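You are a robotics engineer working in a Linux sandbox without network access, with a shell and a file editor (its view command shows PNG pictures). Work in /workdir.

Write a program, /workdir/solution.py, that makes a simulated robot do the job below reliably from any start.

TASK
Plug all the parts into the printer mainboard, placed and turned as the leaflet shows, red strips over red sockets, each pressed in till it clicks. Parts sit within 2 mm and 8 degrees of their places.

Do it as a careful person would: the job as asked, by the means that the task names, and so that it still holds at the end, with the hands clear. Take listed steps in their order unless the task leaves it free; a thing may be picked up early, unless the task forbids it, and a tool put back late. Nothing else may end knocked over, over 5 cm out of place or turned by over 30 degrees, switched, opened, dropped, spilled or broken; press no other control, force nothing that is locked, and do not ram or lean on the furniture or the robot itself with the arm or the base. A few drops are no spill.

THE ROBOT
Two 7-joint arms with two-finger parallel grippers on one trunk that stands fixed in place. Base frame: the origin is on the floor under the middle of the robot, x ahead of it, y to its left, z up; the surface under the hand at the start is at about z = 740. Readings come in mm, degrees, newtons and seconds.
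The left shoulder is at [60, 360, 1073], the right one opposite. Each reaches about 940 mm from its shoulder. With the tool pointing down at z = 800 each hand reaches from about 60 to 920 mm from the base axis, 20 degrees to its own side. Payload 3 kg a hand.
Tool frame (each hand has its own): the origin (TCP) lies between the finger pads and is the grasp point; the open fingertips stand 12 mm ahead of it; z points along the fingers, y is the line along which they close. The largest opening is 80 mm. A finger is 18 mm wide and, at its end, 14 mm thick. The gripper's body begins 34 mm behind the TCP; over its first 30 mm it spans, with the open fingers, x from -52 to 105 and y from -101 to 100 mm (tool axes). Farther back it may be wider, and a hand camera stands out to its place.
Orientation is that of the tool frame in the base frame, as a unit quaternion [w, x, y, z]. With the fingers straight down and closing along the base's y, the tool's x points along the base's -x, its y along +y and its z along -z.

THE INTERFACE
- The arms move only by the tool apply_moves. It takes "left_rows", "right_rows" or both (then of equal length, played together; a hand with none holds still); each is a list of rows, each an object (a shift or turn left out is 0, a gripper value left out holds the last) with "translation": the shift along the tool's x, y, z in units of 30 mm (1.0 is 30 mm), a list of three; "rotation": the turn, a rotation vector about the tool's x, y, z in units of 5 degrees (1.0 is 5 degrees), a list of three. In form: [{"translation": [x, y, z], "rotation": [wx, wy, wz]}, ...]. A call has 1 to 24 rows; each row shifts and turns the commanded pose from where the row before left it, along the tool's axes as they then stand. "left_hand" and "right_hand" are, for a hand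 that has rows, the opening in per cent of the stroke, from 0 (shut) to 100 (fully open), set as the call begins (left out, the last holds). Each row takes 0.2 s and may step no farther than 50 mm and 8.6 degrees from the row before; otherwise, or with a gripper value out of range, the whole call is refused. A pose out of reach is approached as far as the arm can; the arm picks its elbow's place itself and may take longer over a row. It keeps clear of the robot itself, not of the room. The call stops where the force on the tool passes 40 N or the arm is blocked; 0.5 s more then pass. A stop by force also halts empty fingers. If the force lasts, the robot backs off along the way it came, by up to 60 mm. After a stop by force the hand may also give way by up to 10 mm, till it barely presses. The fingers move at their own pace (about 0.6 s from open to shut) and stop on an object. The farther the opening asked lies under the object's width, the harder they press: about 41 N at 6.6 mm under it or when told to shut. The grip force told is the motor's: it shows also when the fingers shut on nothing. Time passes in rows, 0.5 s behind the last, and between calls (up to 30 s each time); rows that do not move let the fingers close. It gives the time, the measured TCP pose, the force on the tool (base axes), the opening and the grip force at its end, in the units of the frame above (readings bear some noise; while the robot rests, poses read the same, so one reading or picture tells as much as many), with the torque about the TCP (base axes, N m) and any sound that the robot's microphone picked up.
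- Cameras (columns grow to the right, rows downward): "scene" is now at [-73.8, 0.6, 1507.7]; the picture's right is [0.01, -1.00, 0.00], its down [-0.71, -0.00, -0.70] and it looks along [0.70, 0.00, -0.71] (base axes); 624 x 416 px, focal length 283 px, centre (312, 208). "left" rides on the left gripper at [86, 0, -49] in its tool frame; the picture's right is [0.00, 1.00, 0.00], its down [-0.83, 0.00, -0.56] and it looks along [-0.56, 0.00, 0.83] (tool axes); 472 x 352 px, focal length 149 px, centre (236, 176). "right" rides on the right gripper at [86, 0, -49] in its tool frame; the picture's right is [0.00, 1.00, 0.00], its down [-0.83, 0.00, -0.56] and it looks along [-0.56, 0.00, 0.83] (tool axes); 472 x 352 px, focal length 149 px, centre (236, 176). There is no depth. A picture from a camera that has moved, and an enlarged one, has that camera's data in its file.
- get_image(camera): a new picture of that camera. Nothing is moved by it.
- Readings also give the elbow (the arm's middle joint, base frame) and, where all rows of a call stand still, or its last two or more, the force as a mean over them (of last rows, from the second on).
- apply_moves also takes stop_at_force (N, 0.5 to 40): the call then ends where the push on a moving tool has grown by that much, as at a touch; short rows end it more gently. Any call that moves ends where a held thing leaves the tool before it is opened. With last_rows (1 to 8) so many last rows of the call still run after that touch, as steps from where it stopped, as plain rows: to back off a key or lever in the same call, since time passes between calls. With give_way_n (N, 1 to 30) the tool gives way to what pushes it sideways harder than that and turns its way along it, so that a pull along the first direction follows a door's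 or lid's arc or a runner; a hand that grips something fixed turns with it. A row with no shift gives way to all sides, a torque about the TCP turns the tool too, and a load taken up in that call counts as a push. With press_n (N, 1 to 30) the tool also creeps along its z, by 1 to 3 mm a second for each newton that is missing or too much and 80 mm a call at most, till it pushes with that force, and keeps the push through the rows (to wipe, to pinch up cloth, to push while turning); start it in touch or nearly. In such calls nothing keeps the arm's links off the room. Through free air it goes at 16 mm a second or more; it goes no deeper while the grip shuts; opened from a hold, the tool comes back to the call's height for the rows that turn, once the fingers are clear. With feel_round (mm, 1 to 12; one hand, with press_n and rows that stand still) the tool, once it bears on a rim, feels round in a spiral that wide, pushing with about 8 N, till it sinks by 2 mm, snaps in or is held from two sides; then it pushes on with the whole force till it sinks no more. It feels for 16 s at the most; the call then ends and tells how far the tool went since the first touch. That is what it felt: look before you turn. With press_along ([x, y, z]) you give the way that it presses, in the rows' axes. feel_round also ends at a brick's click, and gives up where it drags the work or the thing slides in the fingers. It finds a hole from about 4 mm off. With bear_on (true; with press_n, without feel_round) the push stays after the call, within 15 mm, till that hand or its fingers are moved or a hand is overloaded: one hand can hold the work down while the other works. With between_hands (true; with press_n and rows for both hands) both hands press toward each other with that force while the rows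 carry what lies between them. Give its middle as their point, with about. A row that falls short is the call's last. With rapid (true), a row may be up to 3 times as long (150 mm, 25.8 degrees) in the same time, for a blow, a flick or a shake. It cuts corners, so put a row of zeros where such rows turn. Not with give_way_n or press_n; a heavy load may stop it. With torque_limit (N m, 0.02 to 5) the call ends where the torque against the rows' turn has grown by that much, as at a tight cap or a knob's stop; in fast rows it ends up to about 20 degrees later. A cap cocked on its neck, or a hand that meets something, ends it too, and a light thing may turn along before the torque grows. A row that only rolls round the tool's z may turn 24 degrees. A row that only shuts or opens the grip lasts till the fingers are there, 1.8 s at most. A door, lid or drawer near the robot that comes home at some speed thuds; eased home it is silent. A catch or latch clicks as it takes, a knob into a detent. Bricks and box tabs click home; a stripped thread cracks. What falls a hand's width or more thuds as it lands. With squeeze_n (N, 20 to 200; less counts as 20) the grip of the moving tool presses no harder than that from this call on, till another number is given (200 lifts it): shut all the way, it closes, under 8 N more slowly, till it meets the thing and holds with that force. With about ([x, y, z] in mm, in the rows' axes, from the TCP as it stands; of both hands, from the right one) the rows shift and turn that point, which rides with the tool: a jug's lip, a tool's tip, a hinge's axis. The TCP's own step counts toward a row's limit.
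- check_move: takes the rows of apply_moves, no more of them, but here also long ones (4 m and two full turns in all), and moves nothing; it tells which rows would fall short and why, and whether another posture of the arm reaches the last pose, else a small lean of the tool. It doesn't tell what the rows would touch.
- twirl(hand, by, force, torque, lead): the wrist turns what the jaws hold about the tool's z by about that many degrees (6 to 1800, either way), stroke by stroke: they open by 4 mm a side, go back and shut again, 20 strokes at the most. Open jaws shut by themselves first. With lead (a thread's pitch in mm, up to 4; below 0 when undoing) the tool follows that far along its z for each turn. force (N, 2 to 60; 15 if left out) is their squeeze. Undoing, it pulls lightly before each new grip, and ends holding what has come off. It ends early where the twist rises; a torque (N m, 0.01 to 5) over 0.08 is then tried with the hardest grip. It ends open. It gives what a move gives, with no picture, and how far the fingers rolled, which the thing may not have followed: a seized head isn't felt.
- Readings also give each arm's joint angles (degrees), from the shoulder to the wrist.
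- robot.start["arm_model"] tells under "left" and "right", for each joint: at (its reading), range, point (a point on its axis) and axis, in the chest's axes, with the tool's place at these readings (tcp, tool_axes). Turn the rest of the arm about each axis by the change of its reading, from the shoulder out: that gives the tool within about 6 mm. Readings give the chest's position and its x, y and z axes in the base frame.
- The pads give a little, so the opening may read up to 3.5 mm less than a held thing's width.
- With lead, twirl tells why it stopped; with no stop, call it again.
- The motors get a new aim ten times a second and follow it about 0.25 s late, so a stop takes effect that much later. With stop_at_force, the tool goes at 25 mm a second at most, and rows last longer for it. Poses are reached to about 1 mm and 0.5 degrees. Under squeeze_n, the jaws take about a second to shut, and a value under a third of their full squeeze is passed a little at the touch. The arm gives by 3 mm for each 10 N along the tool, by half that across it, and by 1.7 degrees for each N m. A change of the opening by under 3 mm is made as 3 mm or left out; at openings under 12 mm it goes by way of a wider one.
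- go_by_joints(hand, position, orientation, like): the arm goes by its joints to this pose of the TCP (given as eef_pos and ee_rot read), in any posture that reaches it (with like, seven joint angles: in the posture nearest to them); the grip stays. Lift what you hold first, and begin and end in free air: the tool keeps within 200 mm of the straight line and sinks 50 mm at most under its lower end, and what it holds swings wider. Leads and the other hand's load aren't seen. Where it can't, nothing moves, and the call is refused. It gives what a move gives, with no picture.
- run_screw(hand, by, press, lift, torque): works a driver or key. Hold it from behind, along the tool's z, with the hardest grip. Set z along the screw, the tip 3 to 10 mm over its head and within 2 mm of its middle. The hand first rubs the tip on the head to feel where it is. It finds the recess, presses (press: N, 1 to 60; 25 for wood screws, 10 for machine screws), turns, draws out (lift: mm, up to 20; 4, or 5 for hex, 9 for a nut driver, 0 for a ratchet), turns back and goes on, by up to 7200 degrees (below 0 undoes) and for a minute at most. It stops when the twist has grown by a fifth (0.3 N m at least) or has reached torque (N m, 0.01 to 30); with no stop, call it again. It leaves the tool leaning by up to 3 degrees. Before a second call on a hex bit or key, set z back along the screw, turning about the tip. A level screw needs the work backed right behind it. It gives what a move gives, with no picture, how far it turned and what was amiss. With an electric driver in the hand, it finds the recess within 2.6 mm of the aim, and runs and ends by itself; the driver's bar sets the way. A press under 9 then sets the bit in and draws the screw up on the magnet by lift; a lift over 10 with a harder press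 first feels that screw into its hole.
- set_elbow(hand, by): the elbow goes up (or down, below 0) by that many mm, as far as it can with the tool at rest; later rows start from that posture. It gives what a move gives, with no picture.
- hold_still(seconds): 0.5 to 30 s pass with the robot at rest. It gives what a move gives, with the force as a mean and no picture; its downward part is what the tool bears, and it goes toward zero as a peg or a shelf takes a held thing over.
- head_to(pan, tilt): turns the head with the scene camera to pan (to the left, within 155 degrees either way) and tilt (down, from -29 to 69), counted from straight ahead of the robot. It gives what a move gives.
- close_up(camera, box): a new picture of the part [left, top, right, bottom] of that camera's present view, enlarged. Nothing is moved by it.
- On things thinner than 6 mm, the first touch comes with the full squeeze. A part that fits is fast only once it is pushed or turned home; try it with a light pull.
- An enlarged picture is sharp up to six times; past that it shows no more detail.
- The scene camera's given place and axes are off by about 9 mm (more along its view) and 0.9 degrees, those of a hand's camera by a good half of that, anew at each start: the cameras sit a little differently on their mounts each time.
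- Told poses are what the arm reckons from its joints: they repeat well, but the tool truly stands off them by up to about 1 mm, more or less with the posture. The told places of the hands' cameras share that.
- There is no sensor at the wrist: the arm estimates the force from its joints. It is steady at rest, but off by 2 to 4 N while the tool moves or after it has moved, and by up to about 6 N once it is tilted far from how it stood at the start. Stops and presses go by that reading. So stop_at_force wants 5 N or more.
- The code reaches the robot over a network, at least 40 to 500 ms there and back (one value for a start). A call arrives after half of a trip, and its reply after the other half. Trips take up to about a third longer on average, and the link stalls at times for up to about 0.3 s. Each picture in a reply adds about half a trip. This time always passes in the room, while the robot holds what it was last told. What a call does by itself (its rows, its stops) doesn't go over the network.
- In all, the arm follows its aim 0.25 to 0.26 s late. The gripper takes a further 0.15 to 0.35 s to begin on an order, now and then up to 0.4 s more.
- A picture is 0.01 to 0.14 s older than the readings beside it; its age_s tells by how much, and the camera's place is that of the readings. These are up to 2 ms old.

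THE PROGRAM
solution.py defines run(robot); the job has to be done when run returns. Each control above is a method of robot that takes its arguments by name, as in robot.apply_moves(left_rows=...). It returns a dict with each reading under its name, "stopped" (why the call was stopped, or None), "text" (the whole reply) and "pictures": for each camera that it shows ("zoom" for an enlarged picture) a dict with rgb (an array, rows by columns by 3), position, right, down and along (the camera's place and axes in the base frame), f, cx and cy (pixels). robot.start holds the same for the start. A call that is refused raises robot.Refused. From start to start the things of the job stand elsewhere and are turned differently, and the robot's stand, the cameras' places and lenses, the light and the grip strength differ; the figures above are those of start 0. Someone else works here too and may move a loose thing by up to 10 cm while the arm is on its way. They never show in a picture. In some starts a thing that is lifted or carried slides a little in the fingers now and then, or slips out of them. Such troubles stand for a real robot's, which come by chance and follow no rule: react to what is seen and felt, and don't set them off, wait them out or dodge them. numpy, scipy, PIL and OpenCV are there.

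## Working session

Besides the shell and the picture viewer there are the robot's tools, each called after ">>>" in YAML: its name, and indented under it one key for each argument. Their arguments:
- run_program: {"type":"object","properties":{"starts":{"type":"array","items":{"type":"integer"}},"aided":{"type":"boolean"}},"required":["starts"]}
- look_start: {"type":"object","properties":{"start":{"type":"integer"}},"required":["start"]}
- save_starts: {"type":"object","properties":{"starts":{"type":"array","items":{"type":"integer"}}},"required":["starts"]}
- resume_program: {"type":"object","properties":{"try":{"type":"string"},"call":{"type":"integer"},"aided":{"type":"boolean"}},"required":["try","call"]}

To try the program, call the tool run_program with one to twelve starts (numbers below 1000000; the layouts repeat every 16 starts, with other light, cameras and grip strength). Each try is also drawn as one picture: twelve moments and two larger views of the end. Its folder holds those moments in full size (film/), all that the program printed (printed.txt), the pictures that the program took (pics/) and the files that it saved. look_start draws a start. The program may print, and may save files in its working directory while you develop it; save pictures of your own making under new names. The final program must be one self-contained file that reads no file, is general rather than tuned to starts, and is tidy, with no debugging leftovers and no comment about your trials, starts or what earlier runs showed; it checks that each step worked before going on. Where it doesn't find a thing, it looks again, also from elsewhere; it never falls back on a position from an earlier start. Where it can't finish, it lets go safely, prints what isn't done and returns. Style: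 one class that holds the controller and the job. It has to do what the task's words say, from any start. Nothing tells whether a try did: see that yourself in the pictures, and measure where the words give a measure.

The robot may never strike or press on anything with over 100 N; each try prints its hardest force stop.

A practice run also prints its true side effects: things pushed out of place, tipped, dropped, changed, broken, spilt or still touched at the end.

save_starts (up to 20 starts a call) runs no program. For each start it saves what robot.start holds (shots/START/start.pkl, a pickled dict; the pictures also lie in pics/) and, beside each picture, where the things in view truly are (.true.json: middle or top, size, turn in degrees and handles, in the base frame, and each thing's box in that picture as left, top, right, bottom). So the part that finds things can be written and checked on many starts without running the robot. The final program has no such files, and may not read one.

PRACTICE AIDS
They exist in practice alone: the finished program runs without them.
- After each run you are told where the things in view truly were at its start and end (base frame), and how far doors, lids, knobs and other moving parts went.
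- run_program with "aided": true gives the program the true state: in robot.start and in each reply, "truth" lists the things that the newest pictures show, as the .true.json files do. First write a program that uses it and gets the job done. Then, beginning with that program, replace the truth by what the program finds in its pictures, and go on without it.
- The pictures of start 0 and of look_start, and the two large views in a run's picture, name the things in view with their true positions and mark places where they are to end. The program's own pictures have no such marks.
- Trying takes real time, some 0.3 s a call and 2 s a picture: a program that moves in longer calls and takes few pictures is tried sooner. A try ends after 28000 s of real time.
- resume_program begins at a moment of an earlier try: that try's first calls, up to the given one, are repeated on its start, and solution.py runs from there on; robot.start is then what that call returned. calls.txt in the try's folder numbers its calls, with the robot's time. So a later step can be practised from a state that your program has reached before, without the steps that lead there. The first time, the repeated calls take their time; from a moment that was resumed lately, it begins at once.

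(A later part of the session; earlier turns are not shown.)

```bash
cd /workdir; sed -n 500,973p dev/f_job.py
```

```text
            held.pose = found.pose if slid or views[1:] else shift(*-(moved @ sight_line) * sight_line) @ found.pose
        if held.sure and held.kind is not CARD:
            seen = rate(held.kind, views[0].tool @ found.pose, views, (2, 1, 1), others)
            better = better_way(seen, views, others, 1.3)
            if better is not seen:
                held.pose = inward @ better.pose
                raise RuntimeError(f"the {held.kind.name} is held another way round than it seemed")

    def look_in_hand(self, hand, guesses=None):
        self.fit_in_hand(hand, [self.look_at_held(hand)], guesses)

    # ------------------------------------------------------------ planning

    def best_seat(self, hand, kind, grip):
        """Which open step a hand with this grip does best, which way round, and with how much slack."""
        spare, step, way = max((min(reach(hand, self.seat(step, way) @ grip), 20), -step, way)
                               for step in self.open_steps(kind) for way in kind.ways)
        return Record(spare=spare, step=-step, way=way)

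    def can_plug(self, hand, seat):
        """Whether the part sits so in the hand that the hand has room to put it well into its socket."""
        held = self.held[hand]
        T = self.seat(seat.step, seat.way) @ shift(z=0.45 * held.kind.pins) @ inverse(held.pose)
        boxes = gripper_boxes(self.opening(hand) + 1, self.opening(hand) + 5)
        return seat.spare > 0 and T[2, 2] < -0.85 and headroom(T, boxes, self.obstacles(T[:3, 3]), 0.3) > 0.3

    def grasps(self, part, grips, points, give=0.9):
        """The grasps, each with its hand, that the arms reach and the surroundings allow; the best first."""
        found = []
        for grip in grips:
            T = part.pose @ grip
            hands = [hand for hand in HANDS if T[2, 2] < -0.6 and reach(hand, T) > -10]
            grasp = make_grasp(part, grip, points, give) if hands and self.over_table(hovering(T)) else None
            for hand in hands if grasp else ():
                T = part.pose @ grasp.tool
                spare = reach(hand, T)
                failures = sum(close(T, U, 10, 20) for U in self.failed_poses)
                merit = (grasp.merit + min(spare, 15) / 10 + 8 * (-T[2, 2] - 1) + min(SIDE[hand] * T[1, 3], 0) / 150
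                         - 3 * failures)
                if spare > 0:
                    found.append(Record(**{**vars(grasp), "merit": merit}, hand=hand, part=part, interim=False))
        return sorted(found, key=lambda grasp: -grasp.merit)

    def best_taking(self, giver, kind, held, width):
        """The best top grip for the other hand to take a part that is held so, and to plug it in; if any."""
        options, point = [], np.array([max(self.table.near + 230, 470), 0, TABLE + 105])
        for top in top_grips(kind):
            spare = self.best_seat(OTHER[giver], kind, top).spare
            grasp = taking_grasp(kind, held, width, top) if spare > 0 else None
            if grasp and grasp.merit > 6:
                place, room = handover_pose(giver, held, top, point, self.failed_poses)
                if room > 0:
                    options.append(Record(top=top, place=place, merit=grasp.merit - 11.5 + min(spare, room, 15) / 10))
        return max(options, key=lambda option: option.merit, default=None)

    def way_to_plug(self, part, points):
        """The best grasp from which a part gets into the board, with that hand or passed to the other; if any."""
        kind, best = part.kind, None
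        for grasp in self.grasps(part, top_grips(kind), points):
            spare = self.best_seat(grasp.hand, kind, grasp.tool).spare
            grasp.merit += 3 + min(spare, 15) / 10
            if spare > 0 and (best is None or grasp.merit > best.merit):
                best = grasp
        for grasp in self.grasps(part, side_grips(kind), points):
            if best and grasp.merit <= best.merit:
                break
            taking = self.best_taking(grasp.hand, kind, inverse(grasp.tool), grasp.width)
            if taking and (best is None or grasp.merit + taking.merit > best.merit):
                best, grasp.merit = grasp, grasp.merit + taking.merit
        return best

    def best_grasp(self, part):
        """The grasp that gets a part into the board, or else one that gets it to a better place; if any."""
        points = self.obstacles(middle_of(part), part)
        direct = self.way_to_plug(part, points)
        if direct and direct.merit > 5:
            return direct
        moving = self.grasps(part, square_grips(part), points)[:1]
        if not moving or moving[0].merit < 6:
            moving += self.grasps(part, skew_grips(part), points, 3.0)[:1]
        for grasp in moving:
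            grasp.merit, grasp.interim = min(grasp.merit, 9) - 5, True
        return max(moving + [direct] * bool(direct), key=lambda grasp: grasp.merit, default=None)

    def best_sweep(self, part):
        """The best push that gets a part out of a tight spot, if any."""
        options = [Record(**vars(push), hand=hand, part=part)
                   for push in sweeps(part, self.obstacles(middle_of(part), part)) for hand in HANDS
                   if min(reach(hand, push.start), reach(hand, push.end)) > 3 and push.end[0, 3] > self.table.near + 60
                   and self.over_table(push.start) and self.over_table(push.end)
                   and not any(close(push.start, T, 10, 40) for T in self.failed_poses)]
        return max(options, key=lambda push: push.merit, default=None)

    def places(self, hand, lying):
        """Free spots, the best first, each with the ways in which the hand can set its part down there, lying so."""
        held, points = self.held[hand], self.obstacles()
        boxes = gripper_boxes(self.opening(hand), self.opening(hand) + 8)
        first = max(self.table.near + 150, 400)
        spots = [np.array([first + x, y, TABLE]) for x in (0, 40, 80) for y in range(-300, 301, 50)]
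        spots.sort(key=lambda spot: 0.1 * abs(spot[1] - 60 * SIDE[hand]) - min(norm((points - spot)[:, :2]).min(), 100))
        for spot in spots:
            near = self.obstacles(spot)
            for yaw in range(0, 360, 30):
                part = Record(kind=held.kind, pose=shift(*spot) @ turn(z=yaw) @ lying)
                T = part.pose @ inverse(held.pose)
                raised = shift(z=max(0.5 - headroom(T, boxes, NOWHERE, 0), 0) * -T[2, 2])
                if (raised[2, 3] < 8 and reach(hand, T) > 5 and headroom(raised @ T, boxes, near, 8) > 0
                        and not any(close(T, U, 120, 25) for U in self.failed_places)):
                    yield Record(tool=raised @ T, part=part, near=near)

    def best_place(self, hand):
        """The tool's pose that sets the held part down on a free spot, turned so that it is easy to go on from there.

        A part that can't be laid on one of its faces is stood on the table as it hangs.
        """
        held, options = self.held[hand], []
        downness = [-(rest @ inverse(held.pose))[2, 2] for rest in held.kind.rests]
        for k in np.argsort(downness)[::-1]:
            if downness[k] < 0.55 or any(merit > 6 for merit, _ in options):
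                break
            for count, place in enumerate(itertools.islice(self.places(hand, held.kind.rests[k]), 36)):
                if count % 12 == 0 and any(merit > 6 for merit, _ in options):
                    break
                onward = self.way_to_plug(place.part, place.near)
                comfort = min(reach(hand, place.tool), 25) / 25
                options.append(((onward.merit if onward else -5) + downness[k] + comfort - 2, place.tool))
        hanging = shift(z=-apply(DOWN @ held.pose, held.kind.cloud)[:, 2].min()) @ DOWN @ held.pose
        options = options or [(0, place.tool) for place in itertools.islice(self.places(hand, hanging), 1)]
        debug("place", [round(m, 1) for m, _ in options])
        if not options:
            raise RuntimeError(f"there is no place to set the {held.kind.name} down")
        return max(options, key=lambda option: option[0])[1]

    def standing_in(self, part):
        """The open step in whose socket a loose part stands the right way round, unless pressing hasn't helped."""
        for step, way in itertools.product(self.open_steps(part.kind), part.kind.ways):
            T = inverse(self.seat(step, way)) @ part.pose
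            if (norm(T[:2, 3]) < 2.5 and -2.5 < T[2, 3] < part.kind.pins - 0.7 and norm(rotvec(T)) < 10
                    and self.presses[step] < 3):
                return Record(step=step, way=way)
        return None

    # ------------------------------------------------------------ handling

    def take(self, hand, part, grasp):
        """Goes in from the hand's place over a part and shuts the fingers on it; gives it as it is then held."""
        view = self.look_again(hand, part)
        if self.approach(hand, part.pose @ grasp.tool @ shift(z=1.2 * grasp.thin)) > 3:
            raise RuntimeError(f"the fingers didn't get down to the {part.kind.name}")
        self.look_again(hand, part, [view])
        self.grip(hand, 0)
        debug("gripped", self.opening(hand), grasp.width, self.now[f"{hand}_grasp_force"], self.force(hand))
        if not EMPTY < self.opening(hand) < grasp.width + 2:
            self.grip(hand, grasp.opening)
            raise RuntimeError(f"the fingers missed the {part.kind.name}")
        guesses = gripped(part.kind, inverse(self.tool(hand)) @ part.pose)
        return Record(kind=part.kind, pose=guesses[0], guesses=guesses, tries=0, sure=True)

    def pick(self, grasp):
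        hand, part = grasp.hand, grasp.part
        debug("PICK", part.kind.name, middle_of(part), hand, grasp.merit, grasp.opening, grasp.tool[:3, 3], grasp.tool[:3, 2], (part.pose @ grasp.tool)[:3, 2])
        self.failed_poses.append(part.pose @ grasp.tool)
        self.bring(hand, hovering(part.pose @ grasp.tool), grasp.opening)
        self.loose = [other for other in self.loose if other is not part]
        self.expect(part.kind, middle_of(part))
        held = self.held[hand] = self.take(hand, part, grasp)
        self.move(hand, shift(z=6) @ self.aim[hand], 3.0)
        self.withdraw(hand)
        self.look_in_hand(hand, held.guesses)
        self.hints = []
        if not grasp.interim:
            self.failed_poses.pop()

    def sweep(self, push):
        """Pushes a part along what it lies on."""
        hand, part = push.hand, push.part
        debug("SWEEP", part.kind.name, middle_of(part), hand, push.merit, push.opening, (push.end - push.start)[:3, 3], push.start[:3, 2])
        self.failed_poses.append(push.start)
        self.bring(hand, hovering(push.start), push.opening)
        self.loose = [other for other in self.loose if other is not part]
        self.expect(part.kind, middle_of(part))
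        before = middle_of(part)
        self.look_again(hand, part)
        start, end = (shift(*middle_of(part) - before) @ T for T in (push.start, push.end))
        if self.approach(hand, start) < 2:
            self.move(hand, end, 4.0, stop_at_force=9)
            self.expect(part.kind, middle_of(part) + (self.tool(hand) - start)[:3, 3])
            self.move(hand, shift(*3 * unit((start - end)[:3, 3])) @ self.aim[hand], 3.0)
        self.withdraw(hand)

    def put_down(self, hand):
        held, place = self.held[hand], self.best_place(hand)
        debug("PUT DOWN", held.kind.name, place[:3, 3], place[:3, 2])
        self.failed_places.append(place)
        self.bring(hand, hovering(place, self.load(hand)))
        if self.approach(hand, place) > 12:
            raise RuntimeError(f"something is in the way of setting the {held.kind.name} down")
        self.expect(held.kind, apply(self.tool(hand) @ held.pose, held.kind.middle))
        self.held[hand], self.failed_places = None, []
        self.grip(hand, max(self.opening(hand) + 8, 12))
        self.withdraw(hand)

    def pass_on(self, giver, taking):
        """The other hand takes the part by its top."""
        taker, held = OTHER[giver], self.held[giver]
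        debug("PASS", held.kind.name, giver, taking.merit, taking.place[:3, 2])
        self.failed_poses.append(taking.place)
        self.bring(giver, taking.place)
        self.look_in_hand(giver)
        grasp = taking_grasp(held.kind, held.pose, self.opening(giver) + 1, taking.top)
        part = Record(kind=held.kind, pose=self.tool(giver) @ held.pose)
        if not held.sure or not grasp or grasp.merit < 5.8 or slack(taker, part.pose @ grasp.tool) < 0:
            return
        self.travel(grasp.opening, **{taker: part.pose @ grasp.tool @ shift(z=-40)})
        try:
            self.held = {giver: None, taker: self.take(taker, part, grasp)}
            self.grip(giver, max(self.opening(giver) + 8, 12))
        finally:
            self.play({hand: line(self.aim[hand], self.aim[hand] @ shift(z=-40), 15.0) for hand in HANDS})
        self.failed_poses.pop()
        self.park(giver)
        self.look_in_hand(taker, self.held[taker].guesses)

    def sight_board(self, hand, step, views=()):
        """Fits the board anew as this hand sees it round a socket; gives how far that socket was off."""
        board, before = self.fixtures[BOARD.name], self.seat(step)
        views = [*views, self.look(hand, before[:3, 3], 130.0)]
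        if self.refit(board, views) < 0.5 and self.refit(board, views + [self.look(hand)], 120) < 0.4:
            raise RuntimeError("the mainboard isn't where it was")
        return apart(before, self.seat(step))[0]

    def sight_pins(self, hand, seat):
        """Fits the board, and the part over its socket, as its own hand and the other one see them.

        Gives the part's place relative to its seat.
        """
        own, board = self.look_at_held(hand), self.fixtures[BOARD.name]
        self.sight_board(hand, seat.step, [own])
        side = self.look(OTHER[hand], self.seat(seat.step)[:3, 3])
        others = self.covers([own], board.pose[:3, 3], board)
        others += [(part.kind.shape, part.pose) for part in self.carried()]
        seen = fit(BOARD.shape, board.pose, [side], (4, 3, 2, 2, 1, 1), others, (board.pose, [3, 3, 3, 0.3, 0.3, 0.3]))
        debug("side", seen.share, (seen.pose - board.pose)[:3, 3], rotvec(seen.pose @ inverse(board.pose)))
        side.camera = board.pose @ inverse(seen.pose) @ side.camera
        self.fit_in_hand(hand, [own, side] if seen.share > 0.3 else [own])
        return (inverse(self.seat(seat.step)) @ self.tool(hand) @ self.held[hand].pose)[:3, 3]

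    def push(self, hand, home, limit, mouth=np.inf):
        """Pushes straight down till the part clicks or the force passes the limit, then eases off.

        home is the tool's level with the part seated; higher than mouth over that, the push stays light.
        """
        rest, self.clicked = self.force(hand), False
        while not self.clicked:
            force, height = self.force(hand) - rest, self.tool(hand)[2, 3] - home
            debug("  push", height, force)
            if force[2] > (LIGHT_PUSH if height > mouth else limit) or height < -4 or self.aim[hand][2, 3] < home - 30:
                break
            sideways = 0.1 * (force[:2] - np.clip(force[:2], -1, 1))
            if not self.play({hand: [shift(*sideways, -1.5) @ self.aim[hand]]}):
                break
        debug("pushed", self.clicked, self.tool(hand)[2, 3] - home, self.force(hand) - rest)
        self.move(hand, self.tool(hand))

    def plug(self, hand, seat):
        """Sets the held part into its socket and presses it in, while the other hand watches from the side."""
        held, watcher = self.held[hand], OTHER[hand]
        kind = held.kind
        debug("PLUG", kind.name, hand, seat.step, seat.way, seat.spare)

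        def target(height, x=0.0, y=0.0):
            return self.seat(seat.step) @ shift(x, y, height) @ turn(z=seat.way) @ inverse(held.pose)

        if not self.fixtures_known:
            self.locate(self.fixtures[BOARD.name], hand)
        for _ in range(3):
            self.bring(hand, target(CEILING - self.seat(seat.step)[2, 3] + kind.pins))
            if self.sight_board(hand, seat.step, [self.look_at_held(hand)]) < 8:
                break
        socket = self.seat(seat.step)
        yaw = heading(socket[:, 1]) - 45 * SIDE[watcher] - heading(socket[:3, 3] - shoulder(watcher))
        self.travel(80.0, 120.0, **{watcher: self.viewpoint(watcher, socket[:3, 3], 290, 55, yaw)})
        self.sight_pins(hand, seat)
        for x, y in AIM_OFFSETS:
            if not self.move(hand, target(kind.pins + 7), 5.0, stop_at_force=8):
                raise RuntimeError(f"the {kind.name} met something over its socket")
            self.sight_pins(hand, seat)
            if not held.sure or not self.can_plug(hand, seat):
                return self.withdraw(hand)
            self.move(hand, target(kind.pins + 3, x, y), 5.0)
            self.hone(hand, target(kind.pins + 3, x, y), 0.2)
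            self.push(hand, target(0)[2, 3], FIRM_PUSH, np.inf if kind.tight else 0.55 * kind.pins)
            debug("ERROR", kind.name, (inverse(self.seat(seat.step)) @ self.tool(hand) @ held.pose)[:3, 3], (x, y))
            if self.clicked:
                break
            offset = self.sight_pins(hand, seat)
            debug("OFFSET", offset)
            if held.sure and offset[2] < kind.pins - 1.5 and norm(offset[:2]) < 2:
                self.push(hand, target(0)[2, 3], FULL_PUSH)
                break
            self.move(hand, shift(z=5) @ self.aim[hand], 2.0)
        else:
            held.sure = False
            return self.withdraw(hand)
        self.held[hand], self.presses[seat.step] = None, 0
        self.grip(hand, max(self.opening(hand) + 6, 12))
        self.withdraw(hand)
        self.check_seated(hand, seat, self.clicked)

    def press_home(self, part, seat):
        """Presses with shut fingers on the top of a part that stands in its socket."""
        kind = part.kind
        grips = [shift(z=kind.top + TIP) @ turn(z=yaw) @ DOWN for yaw in (0, 180)]
        hand, grip = max(itertools.product(HANDS, grips), key=lambda way: reach(way[0], self.seat(seat.step) @ way[1]))
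        debug("PRESS", kind.name, hand, seat.step)
        self.presses[seat.step] += 1
        self.loose = [other for other in self.loose if other is not part]
        self.bring(hand, hovering(self.seat(seat.step) @ grip), 12.0)
        self.sight_board(hand, seat.step)
        self.grip(hand, 0)
        self.move(hand, shift(z=kind.pins + 3) @ self.seat(seat.step) @ grip, 5.0, stop_at_force=8)
        self.push(hand, (self.seat(seat.step) @ grip)[2, 3], FULL_PUSH)
        self.withdraw(hand)
        self.grip(hand, 40)
        self.check_seated(hand, seat, True)

    def sits(self, hand, step):
        """Whether a step's part is seen in its place, from where the hand stands or else from one of two sides."""
        kind, way = STEPS[step][0], self.seated[step]
        for yaw in (None, -40, 40):
            if yaw:
                self.bring(hand, self.viewpoint(hand, self.seat(step)[:3, 3], 135, 34, yaw))
            self.sight_board(hand, step)
            seat = self.seat(step, way)
            views = [self.look(hand, apply(seat, kind.middle), 50.0)]
            others = [(shape, T) for shape, T in self.covers(views, seat[:3, 3]) if not close(T, seat, 1, 1)]
            found = rate(kind, seat, views, (3, 2, 2, 1, 1), others, (seat, [1, 1, 1, 1, 1, 2]))
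            debug("SITS", kind.name, yaw, found.share, found.length, found.colours, found.merit, (inverse(seat) @ found.pose)[:3, 3], rotvec(inverse(seat) @ found.pose))
            shot("sits", kind.shape, found.pose, views, others)
            if found.share > 0.4 and found.colours > 15 and found.merit > 45 and close(found.pose, seat, 1.5, 6):
                return not wrong_way_round(kind, found.pose, views)
        return False

    def check_seated(self, hand, seat, pressed):
        """Counts a step as done if its part was pressed home and is seen to sit in its place."""
        self.seated[seat.step] = seat.way
        self.doubted.add(seat.step)
        if pressed and self.sits(hand, seat.step):
            debug("SEATED", STEPS[seat.step][0].name, "[]")
            self.doubted.remove(seat.step)

    def check_all(self):
        """Looks once more at each part in the board."""
        if not self.fixtures_known:
            self.find_fixtures()
        board = self.fixtures[BOARD.name]
        self.locate(board, "left")
        for step in sorted(self.seated, key=lambda step: STEPS[step][1][0]):
            hand = "left" if STEPS[step][1][0] < 10 else "right"
            point = apply(board.pose, (-45 * SIDE[hand], 0, 20))
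            if norm(self.aim[hand][:3, 3] - point) > 100:
                self.bring(hand, self.viewpoint(hand, point, 150, 30, 0))
            if not self.sits(hand, step):
                debug("DOUBT", STEPS[step][0].name, step)
                self.doubted.add(step)

    # ------------------------------------------------------------ the job

    def go_on_with(self, hand, kind):
        """Plugs in the part that a hand holds, passes it on, or sets it down to take it anew."""
        held = self.held[hand]
        held.tries += 1
        if held.kind is kind and held.sure and held.tries <= 3:
            seat = self.best_seat(hand, kind, inverse(held.pose))
            if self.can_plug(hand, seat):
                return self.plug(hand, seat)
            taking = self.best_taking(hand, kind, held.pose, self.opening(hand) + 1)
            if taking:
                return self.pass_on(hand, taking)
        return self.put_down(hand)

    def advance(self, kind):
        """Does the next thing that brings a part of this kind nearer to its socket.

        What has fallen onto the board is taken off first, since it is in the way of the other parts.
        """
        for hand in HANDS:
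            if self.held[hand]:
                return self.go_on_with(hand, kind)
        if not self.fixtures_known:
            self.find_fixtures()
        if any(kind is missing for missing in self.wanted()):
            self.find_parts()
        own = [part for part in self.loose if part.kind is kind]
        for part in own:
            if self.standing_in(part):
                return self.press_home(part, self.standing_in(part))
        fallen = [part for part in self.loose if not self.standing_in(part)
                  and self.over(BOARD.name, apply(part.pose, part.kind.shape.corners))]
        for parts in (fallen, own):
            grasp = max(filter(None, map(self.best_grasp, parts)), key=lambda grasp: grasp.merit, default=None)
            push = next(filter(None, map(self.best_sweep, parts)), None) if not grasp or grasp.merit < 0.5 else None
            if push or grasp:
                return self.sweep(push) if push else self.pick(grasp)
        self.loose = [part for part in self.loose if part.kind is not kind]
        raise RuntimeError(f"no {kind.name} is found that can be taken")

    def back_off(self):
        """After a setback: notes what has left the hands, and takes them clear of the table."""
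        self.fixtures_known = False
        for hand in HANDS:
            self.aim[hand] = self.aim[hand] if close(self.aim[hand], self.tool(hand), 15, 5) else self.tool(hand)
            held = self.held[hand]
            if held:
                self.grip(hand, 0)
            if held and self.opening(hand) < EMPTY:
                self.expect(held.kind, np.array([*(self.tool(hand) @ held.pose)[:2, 3], TABLE + 10]))
                self.held[hand] = None
            if self.tool(hand)[2, 3] < CEILING + TIP:
                self.withdraw(hand)
        while self.caught:
            self.unwind(self.caught.pop())
        self.park_both()

    def attempt(self, action, *arguments):
        """Runs an action, after backing off if the one before went wrong; tells whether it ran to its end."""
        try:
            if not self.clear:
                self.back_off()
            action(*arguments)
            self.clear = True
        except (RuntimeError, ValueError, self.robot.Refused) as setback:
            debug("SETBACK", action.__name__, type(setback).__name__[:3], setback)
            self.setbacks, self.trouble, self.clear = self.setbacks + 1, str(setback), False
        return self.clear

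    def work(self):
        """Does the open steps in the leaflet's order; a kind of part that goes wrong too often is left for later."""
        patience = {kind.name: 30 + 10 * sum(own is kind for own, _ in STEPS) for kind in KINDS}
        while True:
            while self.doubted and not any(self.held.values()):
                step = self.doubted.pop()
                self.expect(STEPS[step][0], apply(self.seat(step), STEPS[step][0].middle))
                del self.seated[step]
            kind = next((kind for kind in KINDS if self.open_steps(kind) and patience[kind.name] > 0), None)
            if not kind:
                return
            patience[kind.name] -= 1 if self.attempt(self.advance, kind) else 4

    def let_go(self):
        """Sets down what the hands still hold, and takes them clear."""
        for hand in HANDS:
            if self.held[hand]:
                self.put_down(hand)
        self.park_both()

    def run(self):
        for _ in range(3):
            self.work()
            checked = self.attempt(self.let_go) and self.attempt(self.check_all)
            done = set(self.seated) - self.doubted
            missing = [kind.name for step, (kind, _) in enumerate(STEPS) if step not in done]
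            if checked and not missing:
                break
        if not any(self.attempt(self.let_go) for _ in range(3)):
            print("The hands aren't clear.")
        if missing:
            print(f"Not plugged in: {', '.join(missing)}. The last setback: {self.trouble}.")
        else:
            print("All parts are plugged in." if checked else "All parts were plugged in, but the last check failed.")


def run(robot):
    Assembly(robot).run()
```

```bash
cd /workdir; cat dev/e_plan.py; cat dev/t_tips.py; ls /tmp/case_* | head -40
```

```text
from d_search import *
# ---------------------------------------------------------------- the arms, and ways to take hold

HANDS = ("left", "right")
OTHER = {"left": "right", "right": "left"}
SIDE = {"left": 1, "right": -1}
DOWN = turn(y=180)
MOUNT = pose((86, 0, -49), np.array([[0, 1, 0], [-0.82708, 0, -0.56209], [-0.56209, 0, 0.82708]]).T)
TIP, PAD_BACK, PAD_SIDE = 12.0, -5.6, 8.9
CEILING = TABLE + 48  # nothing but the leaflet stands higher, wherever it may have been moved to
LEANS = (0, -12, 12, -24, 24, -36, 36, -44, 44, -52, 52)
NOWHERE = np.empty((0, 3))
BODY_CLOUD = point_cloud([("", box((-54, -31), 40, (-70, -45))), ("", box((31, 105), 40, (-70, -34))),
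                          ("", box(62, 202, (-70, -34)))], 6.0)
FINGER_CLOUD = point_cloud([("", box(2 * PAD_SIDE, span, (-25, TIP))) for span in ((-14.4, -0.1), (0.1, 14.4))], 1.2)


def shoulder(hand):
    return np.array([60.0, 360.0 * SIDE[hand], 1073.0])


def parking(hand):
    return pose((540, 520 * SIDE[hand], TABLE + 170)) @ turn(z=30 * SIDE[hand]) @ DOWN


def shoulder_distance(point):
    return min(norm((point - shoulder(hand))[:2]) for hand in HANDS)


def posture(hand, T):
    """For the arm with its elbow up: the last joint's roll from mid-range, and the slack to the nearest limit."""
    along, flange = T[:3, 2], T[:3, 3] - 207 * T[:3, 2] - shoulder(hand)
    forearm = radial = unit(flange * [1, 1, 0])
    pitches = []
    for _ in range(5):
        lead = forearm + 0.2 * radial
        out = unit(lead - (lead @ along) * along + 1e-9)
        wrist = flange - 88 * out
        span = norm(wrist)
        fold = np.arccos(min((span ** 2 + 392.8 ** 2 - 326.6 ** 2) / (2 * 392.8 * span), 1))
        pitches.append(np.arcsin(wrist[2] / span) - fold - np.radians(12.1))
        forearm = unit(wrist * [1, 1, 0]) * np.cos(pitches[-1]) + [0, 0, np.sin(pitches[-1])]
    bend, tilt = np.degrees(np.arccos(np.clip([forearm @ along, -along[2]], -1, 1)))
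    backward = np.degrees(np.arctan2(along[2], along @ radial) - pitches[0])
    inward = np.degrees(np.arcsin(np.clip(-SIDE[hand] * np.cross(radial, along)[2], -1, 1)))
    roll = wrap(np.degrees(np.arctan2(out @ T[:3, 1], -out @ T[:3, 0])) - 45 * SIDE[hand])
    return roll, min(712 - span, span - 240, 160 - abs(roll), max(bend - 14, 20 - tilt, 75 - abs(roll)),
                     max(wrap(18 - backward), inward - 30))


def slack(hand, T):
    return posture(hand, T)[1]


def reach(hand, T):
    """The arm's slack at a grasp and on its way in; a hand doesn't go far over to the other's side."""
    return min(slack(hand, T), slack(hand, T @ shift(z=-45)), 260 + SIDE[hand] * T[1, 3])


def nearer_hand(point):
    return "left" if point[1] > 20 else "right"


def line(A, B, step=45.0, roll=0.0):
    """Poses a row apart from A to B, eased at both ends, that on the way roll the last joint by this much."""
    unrolled = B @ turn(z=-roll)

    def at(share):
        return between(A, unrolled, share) @ turn(z=roll * share)

    angle = 4 * max(apart(at(share), at(share + 0.25))[1] for share in (0, 0.375, 0.75))
    count = int(np.ceil(max(apart(A, B)[0] / step, angle / min(8.0, step), 1e-6)))
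    strides = np.array([0.5] + [1.0] * (count - 1) + [0.5]) if count > 1 else np.ones(1)
    return [at(share) for share in np.cumsum(strides) / strides.sum()]


def gripper_boxes(width, opening, load=0.0):
    """The room that the gripper takes while it shuts from the opening to the width, and on its way in.

    Each box is (low x, high x, low y, high y, front z) in the tool's frame; it is mirrored in y and endless backward.
    """
    inner, outer = width / 2, opening / 2
    boxes = [(-9, 9, inner, outer + 14.4, TIP), (-9, 9, inner, outer + 19, PAD_BACK), (-9, 9, inner, outer + 24, -11),
             (-11, 11, inner, outer + 28, -17), (-31, 31, 0, 101, -34), (0, 105, 0, 20, -34), (-53, 0, 0, 20, -44),
             (-52, 52, 0, 52, -70)]
    return boxes + ([(-20, 20, 0, 20, TIP + load)] if load else [])


def headroom(T, boxes, points, margin, floor=TABLE):
    """How far the tool can go on along its z till it meets the floor or one of the points."""
    x, y, z = apply(inverse(T), points).T
    y = np.abs(y)
    lowest = min(T[2, 3] + min(T[2, 0] * x0, T[2, 0] * x1) - abs(T[2, 1]) * y1 + T[2, 2] * front
                 for x0, x1, _, y1, front in boxes)
    room = (lowest - floor) / max(-T[2, 2], 0.2)
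    for x0, x1, y0, y1, front in boxes:
        under = (x > x0 - margin) & (x < x1 + margin) & (y > y0 - margin) & (y < y1 + margin)
        room = min(room, z[under].min(initial=np.inf) - front)
    return room


def hovering(T, load=0.0):
    """The pose back along the tool's z from which a hand goes in to this one."""
    return T @ shift(z=min(headroom(T, gripper_boxes(0, 40, load), NOWHERE, 0, CEILING), -40))


def pinch(local, give=0.9):
    """Of points in the tool's frame: the middle and width of what the pads meet, and the patch that both share.

    give is how much farther the pads may come as the thing turns between them.
    """
    within = local[(np.abs(local[:, 0]) < PAD_SIDE) & (local[:, 2] > PAD_BACK) & (local[:, 2] < TIP)]
    if len(within) < 10:
        return 0.0, 0.0, np.zeros(2)
    low, high = within[:, 1].min(), within[:, 1].max()
    one, two = within[within[:, 1] < low + give][:, ::2], within[within[:, 1] > high - give][:, ::2]
    return (low + high) / 2, high - low, np.minimum(one.max(0), two.max(0)) - np.maximum(one.min(0), two.min(0))


def make_grasp(part, deepest, points, give=0.9):
    """The grasp that comes as near to the deepest one (in the part's frame) as the surroundings let it, if any."""
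    local = apply(inverse(deepest), part.kind.cloud)
    passed = local[(np.abs(local[:, 0]) < PAD_SIDE + 1) & (local[:, 2] < TIP + 0.3), 1]
    if not len(passed):
        return None
    deepest, width, best = deepest @ shift(y=(passed.min() + passed.max()) / 2), np.ptp(passed), None
    for gap, margin in ((4.0, 3.0), (2.5, 1.5), (1.6, 0.7)):
        opening = max(width + 2 * gap, 12.0)
        short = max(0.5 - headroom(part.pose @ deepest, gripper_boxes(width, opening), points, margin), 0)
        if short > 25:
            continue
        T = deepest @ shift(z=-short)
        middle, held, patch = pinch(apply(inverse(T), part.kind.cloud), give)
        merit = np.sqrt(np.prod(np.clip(patch, 0, 7))) + margin
        if patch.min() > 1.2 and patch.max() > 2.5 and abs(middle) < gap - 1 and (best is None or merit > best.merit):
            best = Record(tool=T, opening=opening, width=held, merit=merit, thin=patch[1] < 3)
        if short == 0:
            break
    return best


def gripped(kind, T):
    """Where a part at this pose in the tool's frame may get to as the fingers shut: squared up, or not quite."""
    jaws = T[:3, np.argmax(np.abs(T[1, :3]))]
    middle = apply(T, kind.middle)
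    square = Rotation.align_vectors([[0, np.sign(jaws[1]), 0]], [jaws])[0].as_rotvec(degrees=True)
    shares = np.linspace(1, 0, 1 + int(norm(square) / 6))
    poses = [shift(*middle) @ turn(*share * square) @ shift(*-middle) @ T for share in shares]
    return [shift(y=-pinch(apply(U, kind.cloud))[0]) @ U for U in poses]


def top_grips(kind):
    """Tool poses, in the part's frame, that can plug the part in: from its top, shutting along its y."""
    return [shift(z=kind.tips + TIP) @ turn(z=yaw) @ DOWN for yaw in (0, 180)]


def side_grips(kind):
    """Tool poses that hold the part's lower end, with the camera on the pins' side, and leave its top free."""
    corners = [(x, 0, z) for x in (-PAD_SIDE, PAD_SIDE) for z in (PAD_BACK, TIP)]
    for yaw, lean, more in itertools.product((0, 90, 180, 270), (-8, 0, 8, 16, 24, 35, 50, 70, 90), (0, 3, 6)):
        T = turn(z=yaw) @ turn(y=90 - lean) @ shift(z=-4)
        yield shift(z=kind.split + more - apply(T, corners)[:, 2].max()) @ T


def square_grips(part):
    """Tool poses that shut along one of the part's axes, from above."""
    down = -part.pose[2, :3]
    for jaws in np.vstack([np.eye(3), -np.eye(3)]):
        if abs(jaws @ down) < 0.7:
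            along = unit(down - (down @ jaws) * jaws)
            T = pose(part.kind.middle, np.c_[np.cross(jaws, along), jaws, along])
            for lean, offset in itertools.product(LEANS, (0, -4, 4, -8, 8, -12, 12)):
                yield T @ turn(y=lean) @ shift(offset, 0, -4)


def skew_grips(part):
    """Tool poses that shut along any level line, from above."""
    middle = inverse(part.pose) @ pose(apply(part.pose, part.kind.middle))
    for yaw, lean, offset in itertools.product(range(0, 360, 15), (0, -16, 16, -32, 32, -48, 48), (0, -5, 5, -10, 10)):
        yield middle @ turn(z=yaw) @ DOWN @ turn(y=lean) @ shift(offset, 0, -4)


def taking_grasp(kind, held, width, top):
    """The grasp with which the other hand takes a part, held so in fingers this far apart, by its top."""
    level = shift(z=2 * TABLE) @ inverse(held)
    giver = np.vstack([BODY_CLOUD, FINGER_CLOUD + np.sign(FINGER_CLOUD) * [0, width / 2, 0]])
    return make_grasp(Record(kind=kind, pose=level @ held), top, apply(level, giver))


def handover_pose(giver, held, grip, point, failed):
    """The best pose for a hand to hold a part out at the point, for the other to take with this grip; and its slack."""
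    taker = held @ grip
    across = unit([0, 0, 1] - taker[:3, 2])
    down = [0, 0, 1] + taker[:3, 2] + 0.02 * np.array([1, 0, 0])
    down = unit(down - (down @ across) * across)
    wanted = np.array([[0, -SIDE[giver], 0], [0, 0, -1], [SIDE[giver], 0, 0]]).T
    level = pose(axes=wanted @ np.array([across, down, np.cross(across, down)]))
    corners = [(x, side * y, z) for x0, x1, _, y, z in gripper_boxes(20, 30) for x in (x0, x1) for side in (-1, 1)]
    options = []
    for yaw, roll in itertools.product((0, -15, 15, -30, 30), (0, -20, 20, -40, 40)):
        T = turn(z=yaw) @ turn(y=roll) @ level
        T[:3, 3] = point - T[:3, :3] @ held[:3, 3]
        lowest = min(apply(tool, corners)[:, 2].min() for tool in (T, T @ taker))
        T[2, 3] += max(TABLE + 60 - lowest, 0)
        spare = min(slack(giver, T), slack(OTHER[giver], T @ taker), slack(OTHER[giver], T @ taker @ shift(z=-40)))
        failures = sum(close(T, U, 40, 25) for U in failed)
        options.append((min(spare, 15) - 0.1 * np.hypot(yaw, roll) - 12 * failures, spare, T))
        if spare > 15 and not failures:
            break
    return max(options, key=lambda option: option[0])[:0:-1]


def sweeps(part, points):
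    """Level pushes with one finger or both that get a part into the open and within easy reach.

    Each has the hand's opening, the tool's poses before and after, and a merit: what the part gains,
    less something for a finger that leans, above all over the part, or that pushes with a corner.
    """
    cloud, middle = apply(part.pose, part.kind.cloud[::3]), middle_of(part)
    low, high = cloud[:, 2].min(), cloud[:, 2].max()
    points = points[points[:, 2] > low + 1]

    def ease(point):
        room = (norm((points - point)[:, :2]) - 0.5 * (points[:, 2] - low)).min(initial=45)
        return room - 1.5 * max(shoulder_distance(point) - 770, 0)

    for course, length in itertools.product(range(0, 360, 30), (20, 40, 70)):
        frame = shift(*middle[:2]) @ turn(z=course)
        own, others = apply(inverse(frame), cloud), apply(inverse(frame), points)
        gain = ease(apply(frame, (length, 0, 0))) - ease(middle)
        lane = np.all((others > [0, own[:, 1].min() + 1, 0]) & (others < own.max(0) + [length, -1, 0]), 1)
        if gain < 4 or lane.any():
            continue
        for opening, yaw, lean in itertools.product((6, 14, 60), range(0, 360, 30), LEANS):
            both, outer = opening == 6, opening / 2 + 14.4
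            if both and yaw % 180:
                continue
            T, boxes = turn(z=yaw) @ DOWN @ turn(y=lean), gripper_boxes(opening, opening)
            tip = apply(T, box(2 * PAD_SIDE, (-outer if both else opening / 2, outer), (TIP - 1, TIP)))
            T[:3, 3] = (own[:, 0].min() - 2 - tip[:, 0].max(), -tip[tip[:, 2] < tip[:, 2].min() + 3, 1].mean(),
                        low + np.clip(0.25 * (high - low), 0.8, 3) - tip[:, 2].min())
            path = [frame @ shift(x) @ T for x in np.linspace(0, length + 2, 2 + length // 15)]
            if headroom(path[0], boxes, cloud, 0.5, 0) > 0 and all(headroom(U, boxes, points, 1.5) > 0 for U in path):
                merit = gain * (1 if both else 0.7 if yaw % 90 == 0 else 0.5) - 30 * T[2, 2] + 25 * min(T[0, 2], 0)
                yield Record(opening=opening, start=path[0], end=path[-1], merit=merit)


def middle_of(part):
    return apply(part.pose, part.kind.middle)


def settled(part, fixtures):
    """The part's pose, put square on the level or into the holder where it is seen to rest."""
    T, kind = part.pose, part.kind
    for thing in fixtures:
        for own, at in thing.kind.holders:
            for home in (thing.pose @ shift(*at) @ turn(z=yaw) for yaw in (0, 180) if own is kind):
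                if close(T, home, 3.5, 6):
                    return home
    rest = min(kind.rests, key=lambda rest: norm(rest[2, :3] - T[2, :3]))
    if norm(rest[2, :3] - T[2, :3]) < np.radians(3):
        level = turn(*np.degrees(np.cross(T[:3, :3] @ rest[2, :3], [0, 0, 1])))
        T = shift(*apply(T, kind.middle)) @ level @ shift(*-apply(T, kind.middle)) @ T
    floors = [TABLE] + [TABLE + thing.kind.floor for thing in fixtures if np.all(
        np.abs(apply(inverse(thing.pose) @ T, kind.middle)[:2]) < thing.kind.half)]
    gap = min(np.array(floors) - apply(T, kind.cloud)[:, 2].min(), key=abs)
    return shift(z=gap if gap > -2 else 0) @ T
import glob
from offline import *
for f in sorted(glob.glob('/tmp/case_*.pkl')):
    c=pickle.load(open(f,'rb')); j=job(c['run']); j.seated=c['seated']; j.fixtures={n:Record(kind=K[n],pose=T) for n,T in c['fixtures']}; j.loose=[Record(kind=K[n],pose=T) for n,T in c['loose']]
    part=j.loose[c['k']]; pts=j.obstacles(middle_of(part),part); print(f[10:-4],part.kind.name,middle_of(part),'pins',-part.pose[:3,2])
    sq=j.grasps(part,square_grips(part),pts); sk=j.grasps(part,skew_grips(part),pts,3.0)
    def top(gs,lo,hi):
        g=[g for g in gs if lo<=abs(g.tool[2,1])<hi][:1]; return '%.1f(%.2f)'%(g[0].merit,abs(g[0].tool[2,1])) if g else '-'
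    d=j.way_to_plug(part,pts); s=j.best_sweep(part); b=j.best_grasp(part)
    print('   square tips',top(sq,.7,2),'other',top(sq,0,.7),'| skew',top(sk,0,.3),top(sk,.3,.6),top(sk,.6,.8),top(sk,.8,2),'| direct',d and round(d.merit,1),'| sweep',s and (round(s.merit),(s.end-s.start)[:2,3].round()),'| chosen',b and (round(b.merit,1),round(abs(b.tool[2,1]),2)),flush=True)
/tmp/case_020_start92.pkl
/tmp/case_021_start97.pkl
/tmp/case_023_start107.pkl
/tmp/case_025_start108.pkl
/tmp/case_025_start113.pkl
/tmp/case_026_start116.pkl
/tmp/case_026_start119.pkl
/tmp/case_026_start120.pkl
```

```bash
cd /workdir; cat dev/b_models.py; cat dev/a_geom.py
```

```text
from a_geom import *
# ---------------------------------------------------------------- the things of the job
# A part's origin is where it rests on its socket, with the pins toward -z. In the board,
# all axes agree: x runs to the right of the leaflet's view from above, y to its top.

TABLE = 740.0


def pin_rows(pitch, top):
    solids = []
    for colour, x in (("red", -pitch / 2), ("black", pitch / 2)):
        solids += [(colour, box(2.2, 20.3, (0, 2.5)) + [x, 0, 0]), (colour, box(2.7, 20.3, (top, 4.4)) + [x, 0, 0])]
        solids += [("gold", box(0.66, 0.66, (-6, 0)) + [x, 2.54 * k - 8.89, 0]) for k in range(8)]
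    return solids


def driver_solids():
    fins = [("blue", box(1.0, 14.0, (6.6, 16.5)) + [1.98 * k, 0, 0]) for k in range(-2, 3)]
    return pin_rows(12.7, 4.1) + fins + [("grey", box(15.3, 20.4, (2.5, 4.1))), ("blue", box(8.92, 14.0, (4.1, 6.6)))]


def wireless_solids():
    shield = box(15.3, 18.3, (4.0, 7.15), 0.4) + [0, -4.1, 0]
    return pin_rows(22.86, 4.0) + [("blue", box(26.0, 34.0, (2.5, 4.0))), ("grey", shield)]


def relay_solids():
    pins = [("metal", box(0.67, 2.6, (-5.8, 0)) + [x, y, 0]) for x in (-5, 5) for y in (-5.6, 5.6)]
    return [("orange", box(15.5, 20.05, (0, 15.9), 0.68))] + pins


def terminal_solids():
    solids = [("green", box(20.42, 13.12, (0, 16.15), 0.8)), ("green", box(18.0, 7.03, (-7.9, 0.6), 0.58))]
    ring = [(1.68 * np.cos(a), y, 10.1 + 1.68 * np.sin(a)) for a in np.radians(range(22, 360, 45)) for y in (-7.3, 7.3)]
    for x in (-7.6, -2.53, 2.53, 7.6):
        solids += [("metal mark", np.array(ring) + [x, 0, 0]),
                   ("black mark", box(3.2, 4.8, (16.15, 16.25)) + [x, 0, 0])]
    return solids


def fuse_solids(colour):
    blades = [("metal", box(5.2, 0.55, (-6.45, 0)) + [x, 0, 0]) for x in (-4.7, 4.7)]
    return [(colour, box(18.7, 4.55, (0, 11.0), 0.58)), (colour, box(19.3, 5.5, (10.5, 12.5), 0.46))] + blades


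def card_solids():
    outline = [(-12, 20), (12, 20), (12, -8), (8, -12), (-12, -12)]
    contacts = [("gold mark", box(1.8, (1.07, 1.12), (-11.1, -5.8)) + [2.29 * k - 9.6, 0, 0]) for k in range(8)]
    return [("black", np.array([(x, y, z) for x, z in outline for y in (-1.07, 1.07)])),
            ("yellow mark", box(20.2, (-1.12, -1.07), (0.5, 18.1)))] + contacts


def resting_poses(solids):
    """The poses in which a thing lies stably on the level z = 0."""
    volumes = [ConvexHull(corners).volume for _, corners in solids]
    centre = np.average([corners.mean(0) for _, corners in solids], 0, volumes)
    corners = np.vstack([corners for _, corners in solids])
    rests = []
    for plane in np.unique(ConvexHull(corners).equations.round(4) + 0.0, axis=0):
        T = pose((0, 0, -plane[3]), Rotation.align_vectors([[0, 0, -1]], [plane[:3]])[0].as_matrix())
        feet = apply(T, corners) - apply(T, centre) * [1, 1, 0]
        if ConvexHull(feet[feet[:, 2] < 0.05, :2]).equations[:, 2].max() < -1.5:
            rests.append(T)
    return rests


def make_kind(name, solids, colours, tips, split, twins=(), two_way=False, tight=False):
    """A kind of part, which is spotted by one of its colours.

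    The plugging hand's fingertips come down to the height tips; a hand that passes it on holds it below the
    height split. Moved by one of its twins, it looks much the same. A tight one meets its socket's springs at
    the mouth, any other only near its seat.
    """
    shape, solids = make_shape(solids), [solid for solid in solids if "mark" not in solid[0]]
    low, high = shape.corners.min(0), shape.corners.max(0)
    return Record(name=name, shape=shape, whole=shape, colours=colours.split(), tips=tips, split=split, tight=tight,
                  ways=(0, 180) if two_way else (0,), twins=list(twins) + [turn(z=180)] * (not two_way),
                  rests=resting_poses(solids), middle=(low + high) / 2, pins=-low[2], top=high[2],
                  cloud=point_cloud(solids, 0.8))


def turned_about(height, *angles):
    return [shift(z=height) @ turn(y=angle) @ shift(z=-height) for angle in angles]


PIN_STEPS = [shift(y=2.54), shift(y=-2.54)]
DRIVER = make_kind("stepper driver", driver_solids(), "blue red gold", 5.4, 4.8, PIN_STEPS + [shift(x=2), shift(x=-2)])
WIRELESS = make_kind("wireless module", wireless_solids(), "blue gold", -2.0, -2.0, PIN_STEPS, tight=True)
RELAY = make_kind("heater relay", relay_solids(), "orange", 3.0, 6.0, turned_about(8, 90, 180, 270),
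                  two_way=True, tight=True)
TERMINAL = make_kind("terminal block", terminal_solids(), "green", 3.0, 5.5, two_way=True)
FUSES = [make_kind(f"{colour} fuse", fuse_solids(colour), colour, 2.0, 5.0, turned_about(6.25, 180),
                   two_way=True, tight=True) for colour in ("yellow", "blue", "red")]
CARD = make_kind("memory card", card_solids(), "yellow black gold", 5.0, 6.0, turned_about(4, 180), tight=True)
KINDS = [DRIVER, WIRELESS, RELAY, TERMINAL, *FUSES, CARD]
DRIVER_PITCH = 29

# The leaflet's steps in their order: which kind of part goes where on the board.
STEPS = [(DRIVER, (-42 + DRIVER_PITCH * k, 34, 20.2)) for k in range(5)]
STEPS += [(WIRELESS, (68, -26, 20.2)), (RELAY, (-2, -6, 19.8))] + [(TERMINAL, (-75, y, 21.8)) for y in (34, -2)]
STEPS += [(fuse, (x, -40, 20.9)) for fuse, x in zip(FUSES, (-75, -41, -7))] + [(CARD, (30, -44, 24.0))]


def sockets(kind, at, floor, wall, colours):
    """The sockets for a kind of part, each a block with a dark slot in its top."""
    rows, slot = {DRIVER.name: ((-6.35, 6.35), (2.8, 20.5)), WIRELESS.name: ((-11.43, 11.43), (2.8, 20.5)),
                  RELAY.name: ((-5, 5), (2.85, 15.9)), TERMINAL.name: ((0,), (19.85, 8.8)),
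                  CARD.name: ((0,), (25.8, 3.9))}.get(kind.name, ((0,), (16.4, 2.85)))
    solids = []
    for x, colour in zip(rows, colours):
        place = [at[0] + x, at[1], 0]
        solids += [(colour, box(slot[0] + 2 * wall, slot[1] + 2 * wall, (floor, at[2])) + place),
                   (f"black slot in {colour}", box(*slot, (at[2], at[2] + 0.01)) + place)]
    return solids


def walls(length, width, height):
    return [("grey wall", corners + offset) for side in (-1, 1) for corners, offset in (
        (box(3.8, width, (0, height)), [side * (length - 3.8) / 2, 0, 0]),
        (box(length - 7.6, 3.8, (0, height)), [0, side * (width - 3.8) / 2, 0]))]


def make_fixture(name, solids, plain, holders=(), spacing=1.5):
    """A thing that stands on the table; its plain solids have no edges that are worth fitting."""
    *half, floor = plain[0][1].max(0) if holders else (0, 0, 0)
    return Record(name=name, shape=make_shape(solids), whole=make_shape(solids + plain, 0.1), holders=holders,
                  half=np.array(half), floor=floor,
                  cloud=point_cloud([s for s in solids + plain if "slot" not in s[0]], spacing))


def make_board():
    solids = walls(195.7, 125.7, 13.7) + [("black", box(13.9, 13.9, (12, 13.4)) + [30, -8, 0])]
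    solids += [("black", box(6.45, 9.05, (12, 13.9)) + [x, -8, 0]) for x in (-49, -38, -27)]
    for kind, at in STEPS:
        colours = {RELAY.name: ["grey white"] * 2, TERMINAL.name: ["green"], CARD.name: ["grey metal"]}
        if any(kind is fuse for fuse in FUSES):
            solids += sockets(kind, at, 12, 2.0, ["black holder"])
        else:
            solids += sockets(kind, at, 12, 1.22, colours.get(kind.name, ["red", "black"]))
        if kind is DRIVER:
            solids.append(("grey white", box(12.1, 5.1, (12, 17.4)) + [at[0], 52.5, 0]))
    return make_fixture("mainboard", solids, [("board", box(188.1, 118.1, (0, 12)))], STEPS)


def make_tray(name, holders):
    solids = walls(200, 160, 8.7)
    for kind, at in holders:
        solids += sockets(kind, at, 4, 2.6, ["grey holder"] * 2)
    return make_fixture(name, solids, [("grey floor", box(192.4, 152.4, (0, 4)))], holders)


def make_leaflet():
    def sheet(outline, front, back):
        return apply(shift(z=5) @ turn(x=-30), [(u, y, v) for u, v in outline for y in (front, back)])

    paper = [("grey", sheet(itertools.product((-210, 210), (0, 298)), 0, 8))]
    dark = [[(72, 11), (72, 80), (179, 80), (179, 11)], [(-88, 33), (-70, 87), (37, 65), (18, 11)],
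            [(-197, 204), (-183, 242), (-105, 226), (-116, 187)]]
    pale = [[(-200, 28), (-200, 74), (-103, 65), (-118, 10)], [(-70, 100), (-52, 161), (200, 161), (200, 96)],
            [(-100, 195), (-83, 244), (200, 238), (200, 182)]]
    stand = [("grey", box(420, (0, 193), (0, 3)))]
    leaflet = make_fixture("leaflet", paper + [("dark", sheet(outline, -0.1, 0)) for outline in dark],
                           [("pale", sheet(outline, -0.1, 0)) for outline in pale], spacing=6.0)
    leaflet.cloud = point_cloud(stand + [("", sheet(itertools.product((-212, 212), (0, 301)), -2, 10))], 6.0)
    return leaflet


BOARD, LEAFLET = make_board(), make_leaflet()
DRIVER_TRAY = make_tray("driver tray", [(WIRELESS if (x, y) == (62, -38) else DRIVER, (x, y, 12.4))
                                        for x in (-62, 0, 62) for y in (-38, 38)])
FUSE_TRAY = make_tray("fuse tray", [(TERMINAL, (-62, 45, 14.4)), (TERMINAL, (0, 45, 14.4)), (RELAY, (62, 45, 12.4)),
                                    (FUSES[0], (-62, -40, 13)), (FUSES[1], (-31, 2, 13)), (FUSES[2], (0, -40, 13)),
                                    (CARD, (62, -40, 16))])


def finger_solids(opening):
    """The two fingers as the cameras see them, in the tool's frame."""
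    outlines = [("black", [(0, -5.6), (0, 9.75), (9.37, 9.75), (9.37, -5.6)]),
                ("grey", [(9.37, -5.6), (9.37, 9.75), (14.2, 9.75), (14.4, -5.6)]),
                ("grey", [(8.1, -5.6), (14.4, -5.6), (26.9, -22), (18.6, -22)])]
    return [(colour, np.array([(x, side * (y + opening / 2), z) for x in (-8.9, 8.9) for y, z in outline]))
            for colour, outline in outlines for side in (-1, 1)]
"""Plugs the loose parts into the printer mainboard in the leaflet's order.

Lengths are in mm and angles in degrees; a pose is a 4x4 matrix.
"""
import itertools
from types import SimpleNamespace as Record

import cv2
import numpy as np
from scipy.ndimage import gaussian_filter1d
from scipy.spatial import ConvexHull
from scipy.spatial.transform import Rotation

# ---------------------------------------------------------------- poses


def pose(at=(0, 0, 0), axes=None):
    T = np.eye(4)
    T[:3, 3] = at
    if axes is not None:
        T[:3, :3] = axes
    return T


def turn(x=0.0, y=0.0, z=0.0):
    """The pose that only turns, by this rotation vector."""
    return pose(axes=cv2.Rodrigues(np.radians([x, y, z], dtype=float))[0])


def shift(x=0.0, y=0.0, z=0.0):
    return pose((x, y, z))


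def inverse(T):
    return pose(-T[:3, :3].T @ T[:3, 3], T[:3, :3].T)


def apply(T, points):
    return np.asarray(points) @ T[:3, :3].T + T[:3, 3]


def rotvec(T):
    return Rotation.from_matrix(T[:3, :3]).as_rotvec(degrees=True)


def norm(v):
    return np.linalg.norm(v, axis=-1)


def unit(v):
    return np.asarray(v) / norm(v)[..., None]


def apart(A, B):
    """Distance and angle between two poses."""
    return norm(A[:3, 3] - B[:3, 3]), norm(rotvec(inverse(A) @ B))


def close(A, B, distance, angle):
    return np.all(np.array(apart(A, B)) < [distance, angle])


def between(A, B, share):
    """The pose that lies this share of the straight way from A to B."""
    axes = A[:3, :3] @ turn(*share * rotvec(inverse(A) @ B))[:3, :3]
    return pose(A[:3, 3] + share * (B[:3, 3] - A[:3, 3]), axes)


def heading(v):
    return np.degrees(np.arctan2(v[1], v[0]))


def wrap(angle):
    return (angle + 180) % 360 - 180


# ---------------------------------------------------------------- shapes


def box(x, y, z, bevel=0.0):
    """Corners of a box. A span is (low, high), or a width centred on zero."""
    spans = np.array([(-s / 2, s / 2) if np.isscalar(s) else s for s in (x, y, z)], float)
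    corners = np.array(list(itertools.product(*spans)))
    if not bevel:
        return corners
    inward = bevel * np.sign(spans.mean(1) - corners)
    return np.vstack([corners + inward * (1 - np.eye(3)[k]) for k in range(3)])


def make_shape(solids, doubt=0.6):
    """A rigid thing made of convex solids, given as (colour, corners) pairs.

    doubt is how much it counts against a pose where a picture doesn't show those colours.
    """
    planes, colours, edges, ranges, clouds = [], [], [], [], []
    corner_count = 0
    for colour, corners in solids:
        hull = ConvexHull(corners)
        _, first, face = np.unique(hull.equations.round(4) + 0.0, axis=0, return_index=True, return_inverse=True)
        face = face.ravel() + len(planes)
        for k, (triangle, neighbours) in enumerate(zip(hull.simplices + corner_count, hull.neighbors)):
            edges += [(triangle[i - 1], triangle[i - 2], face[k], face[n])
                      for i, n in enumerate(neighbours) if face[k] < face[n]]
        ranges.append(slice(len(planes), len(planes) + len(first)))
        planes += list(hull.equations[first])
        colours += [colour] * len(first)
        clouds.append(np.asarray(corners, float))
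        corner_count += len(corners)
    planes = np.array(planes)
    keys = [f"{colour} {normal.round(1) + 0.0}" for colour, normal in zip(colours, planes[:, :3])]
    return Record(planes=planes, colours=np.array(colours), edges=np.array(edges), ranges=ranges, clouds=clouds,
                  corners=np.vstack(clouds), starts=np.cumsum([0] + [len(c) for c in clouds[:-1]]),
                  shades=np.unique(keys, return_inverse=True)[1], doubt=doubt)


def point_cloud(solids, spacing):
    """Points that cover the faces and edges of convex solids."""
    points = []
    for _, corners in solids:
        hull = ConvexHull(corners)
        for a, b in corners[np.unique(np.sort(hull.simplices[:, [0, 1, 1, 2, 2, 0]].reshape(-1, 2)), axis=0)]:
            points.append(np.linspace(a, b, 2 + int(norm(b - a) / spacing)))
        for plane in np.unique(hull.equations.round(4) + 0.0, axis=0):
            axes = np.linalg.svd(plane[None, :3])[2][1:]
            flat = corners @ axes.T
            grid = np.stack(np.meshgrid(*map(np.arange, flat.min(0), flat.max(0), [spacing] * 2)), -1).reshape(-1, 2)
            grid = grid @ axes - plane[3] * plane[:3]
            points.append(grid[(grid @ hull.equations[:, :3].T + hull.equations[:, 3] < 0.05).all(1)])
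    points = np.vstack(points)
    return points[np.unique(np.round(points / [spacing, spacing, spacing / 2] / 0.7), axis=0, return_index=True)[1]]
```

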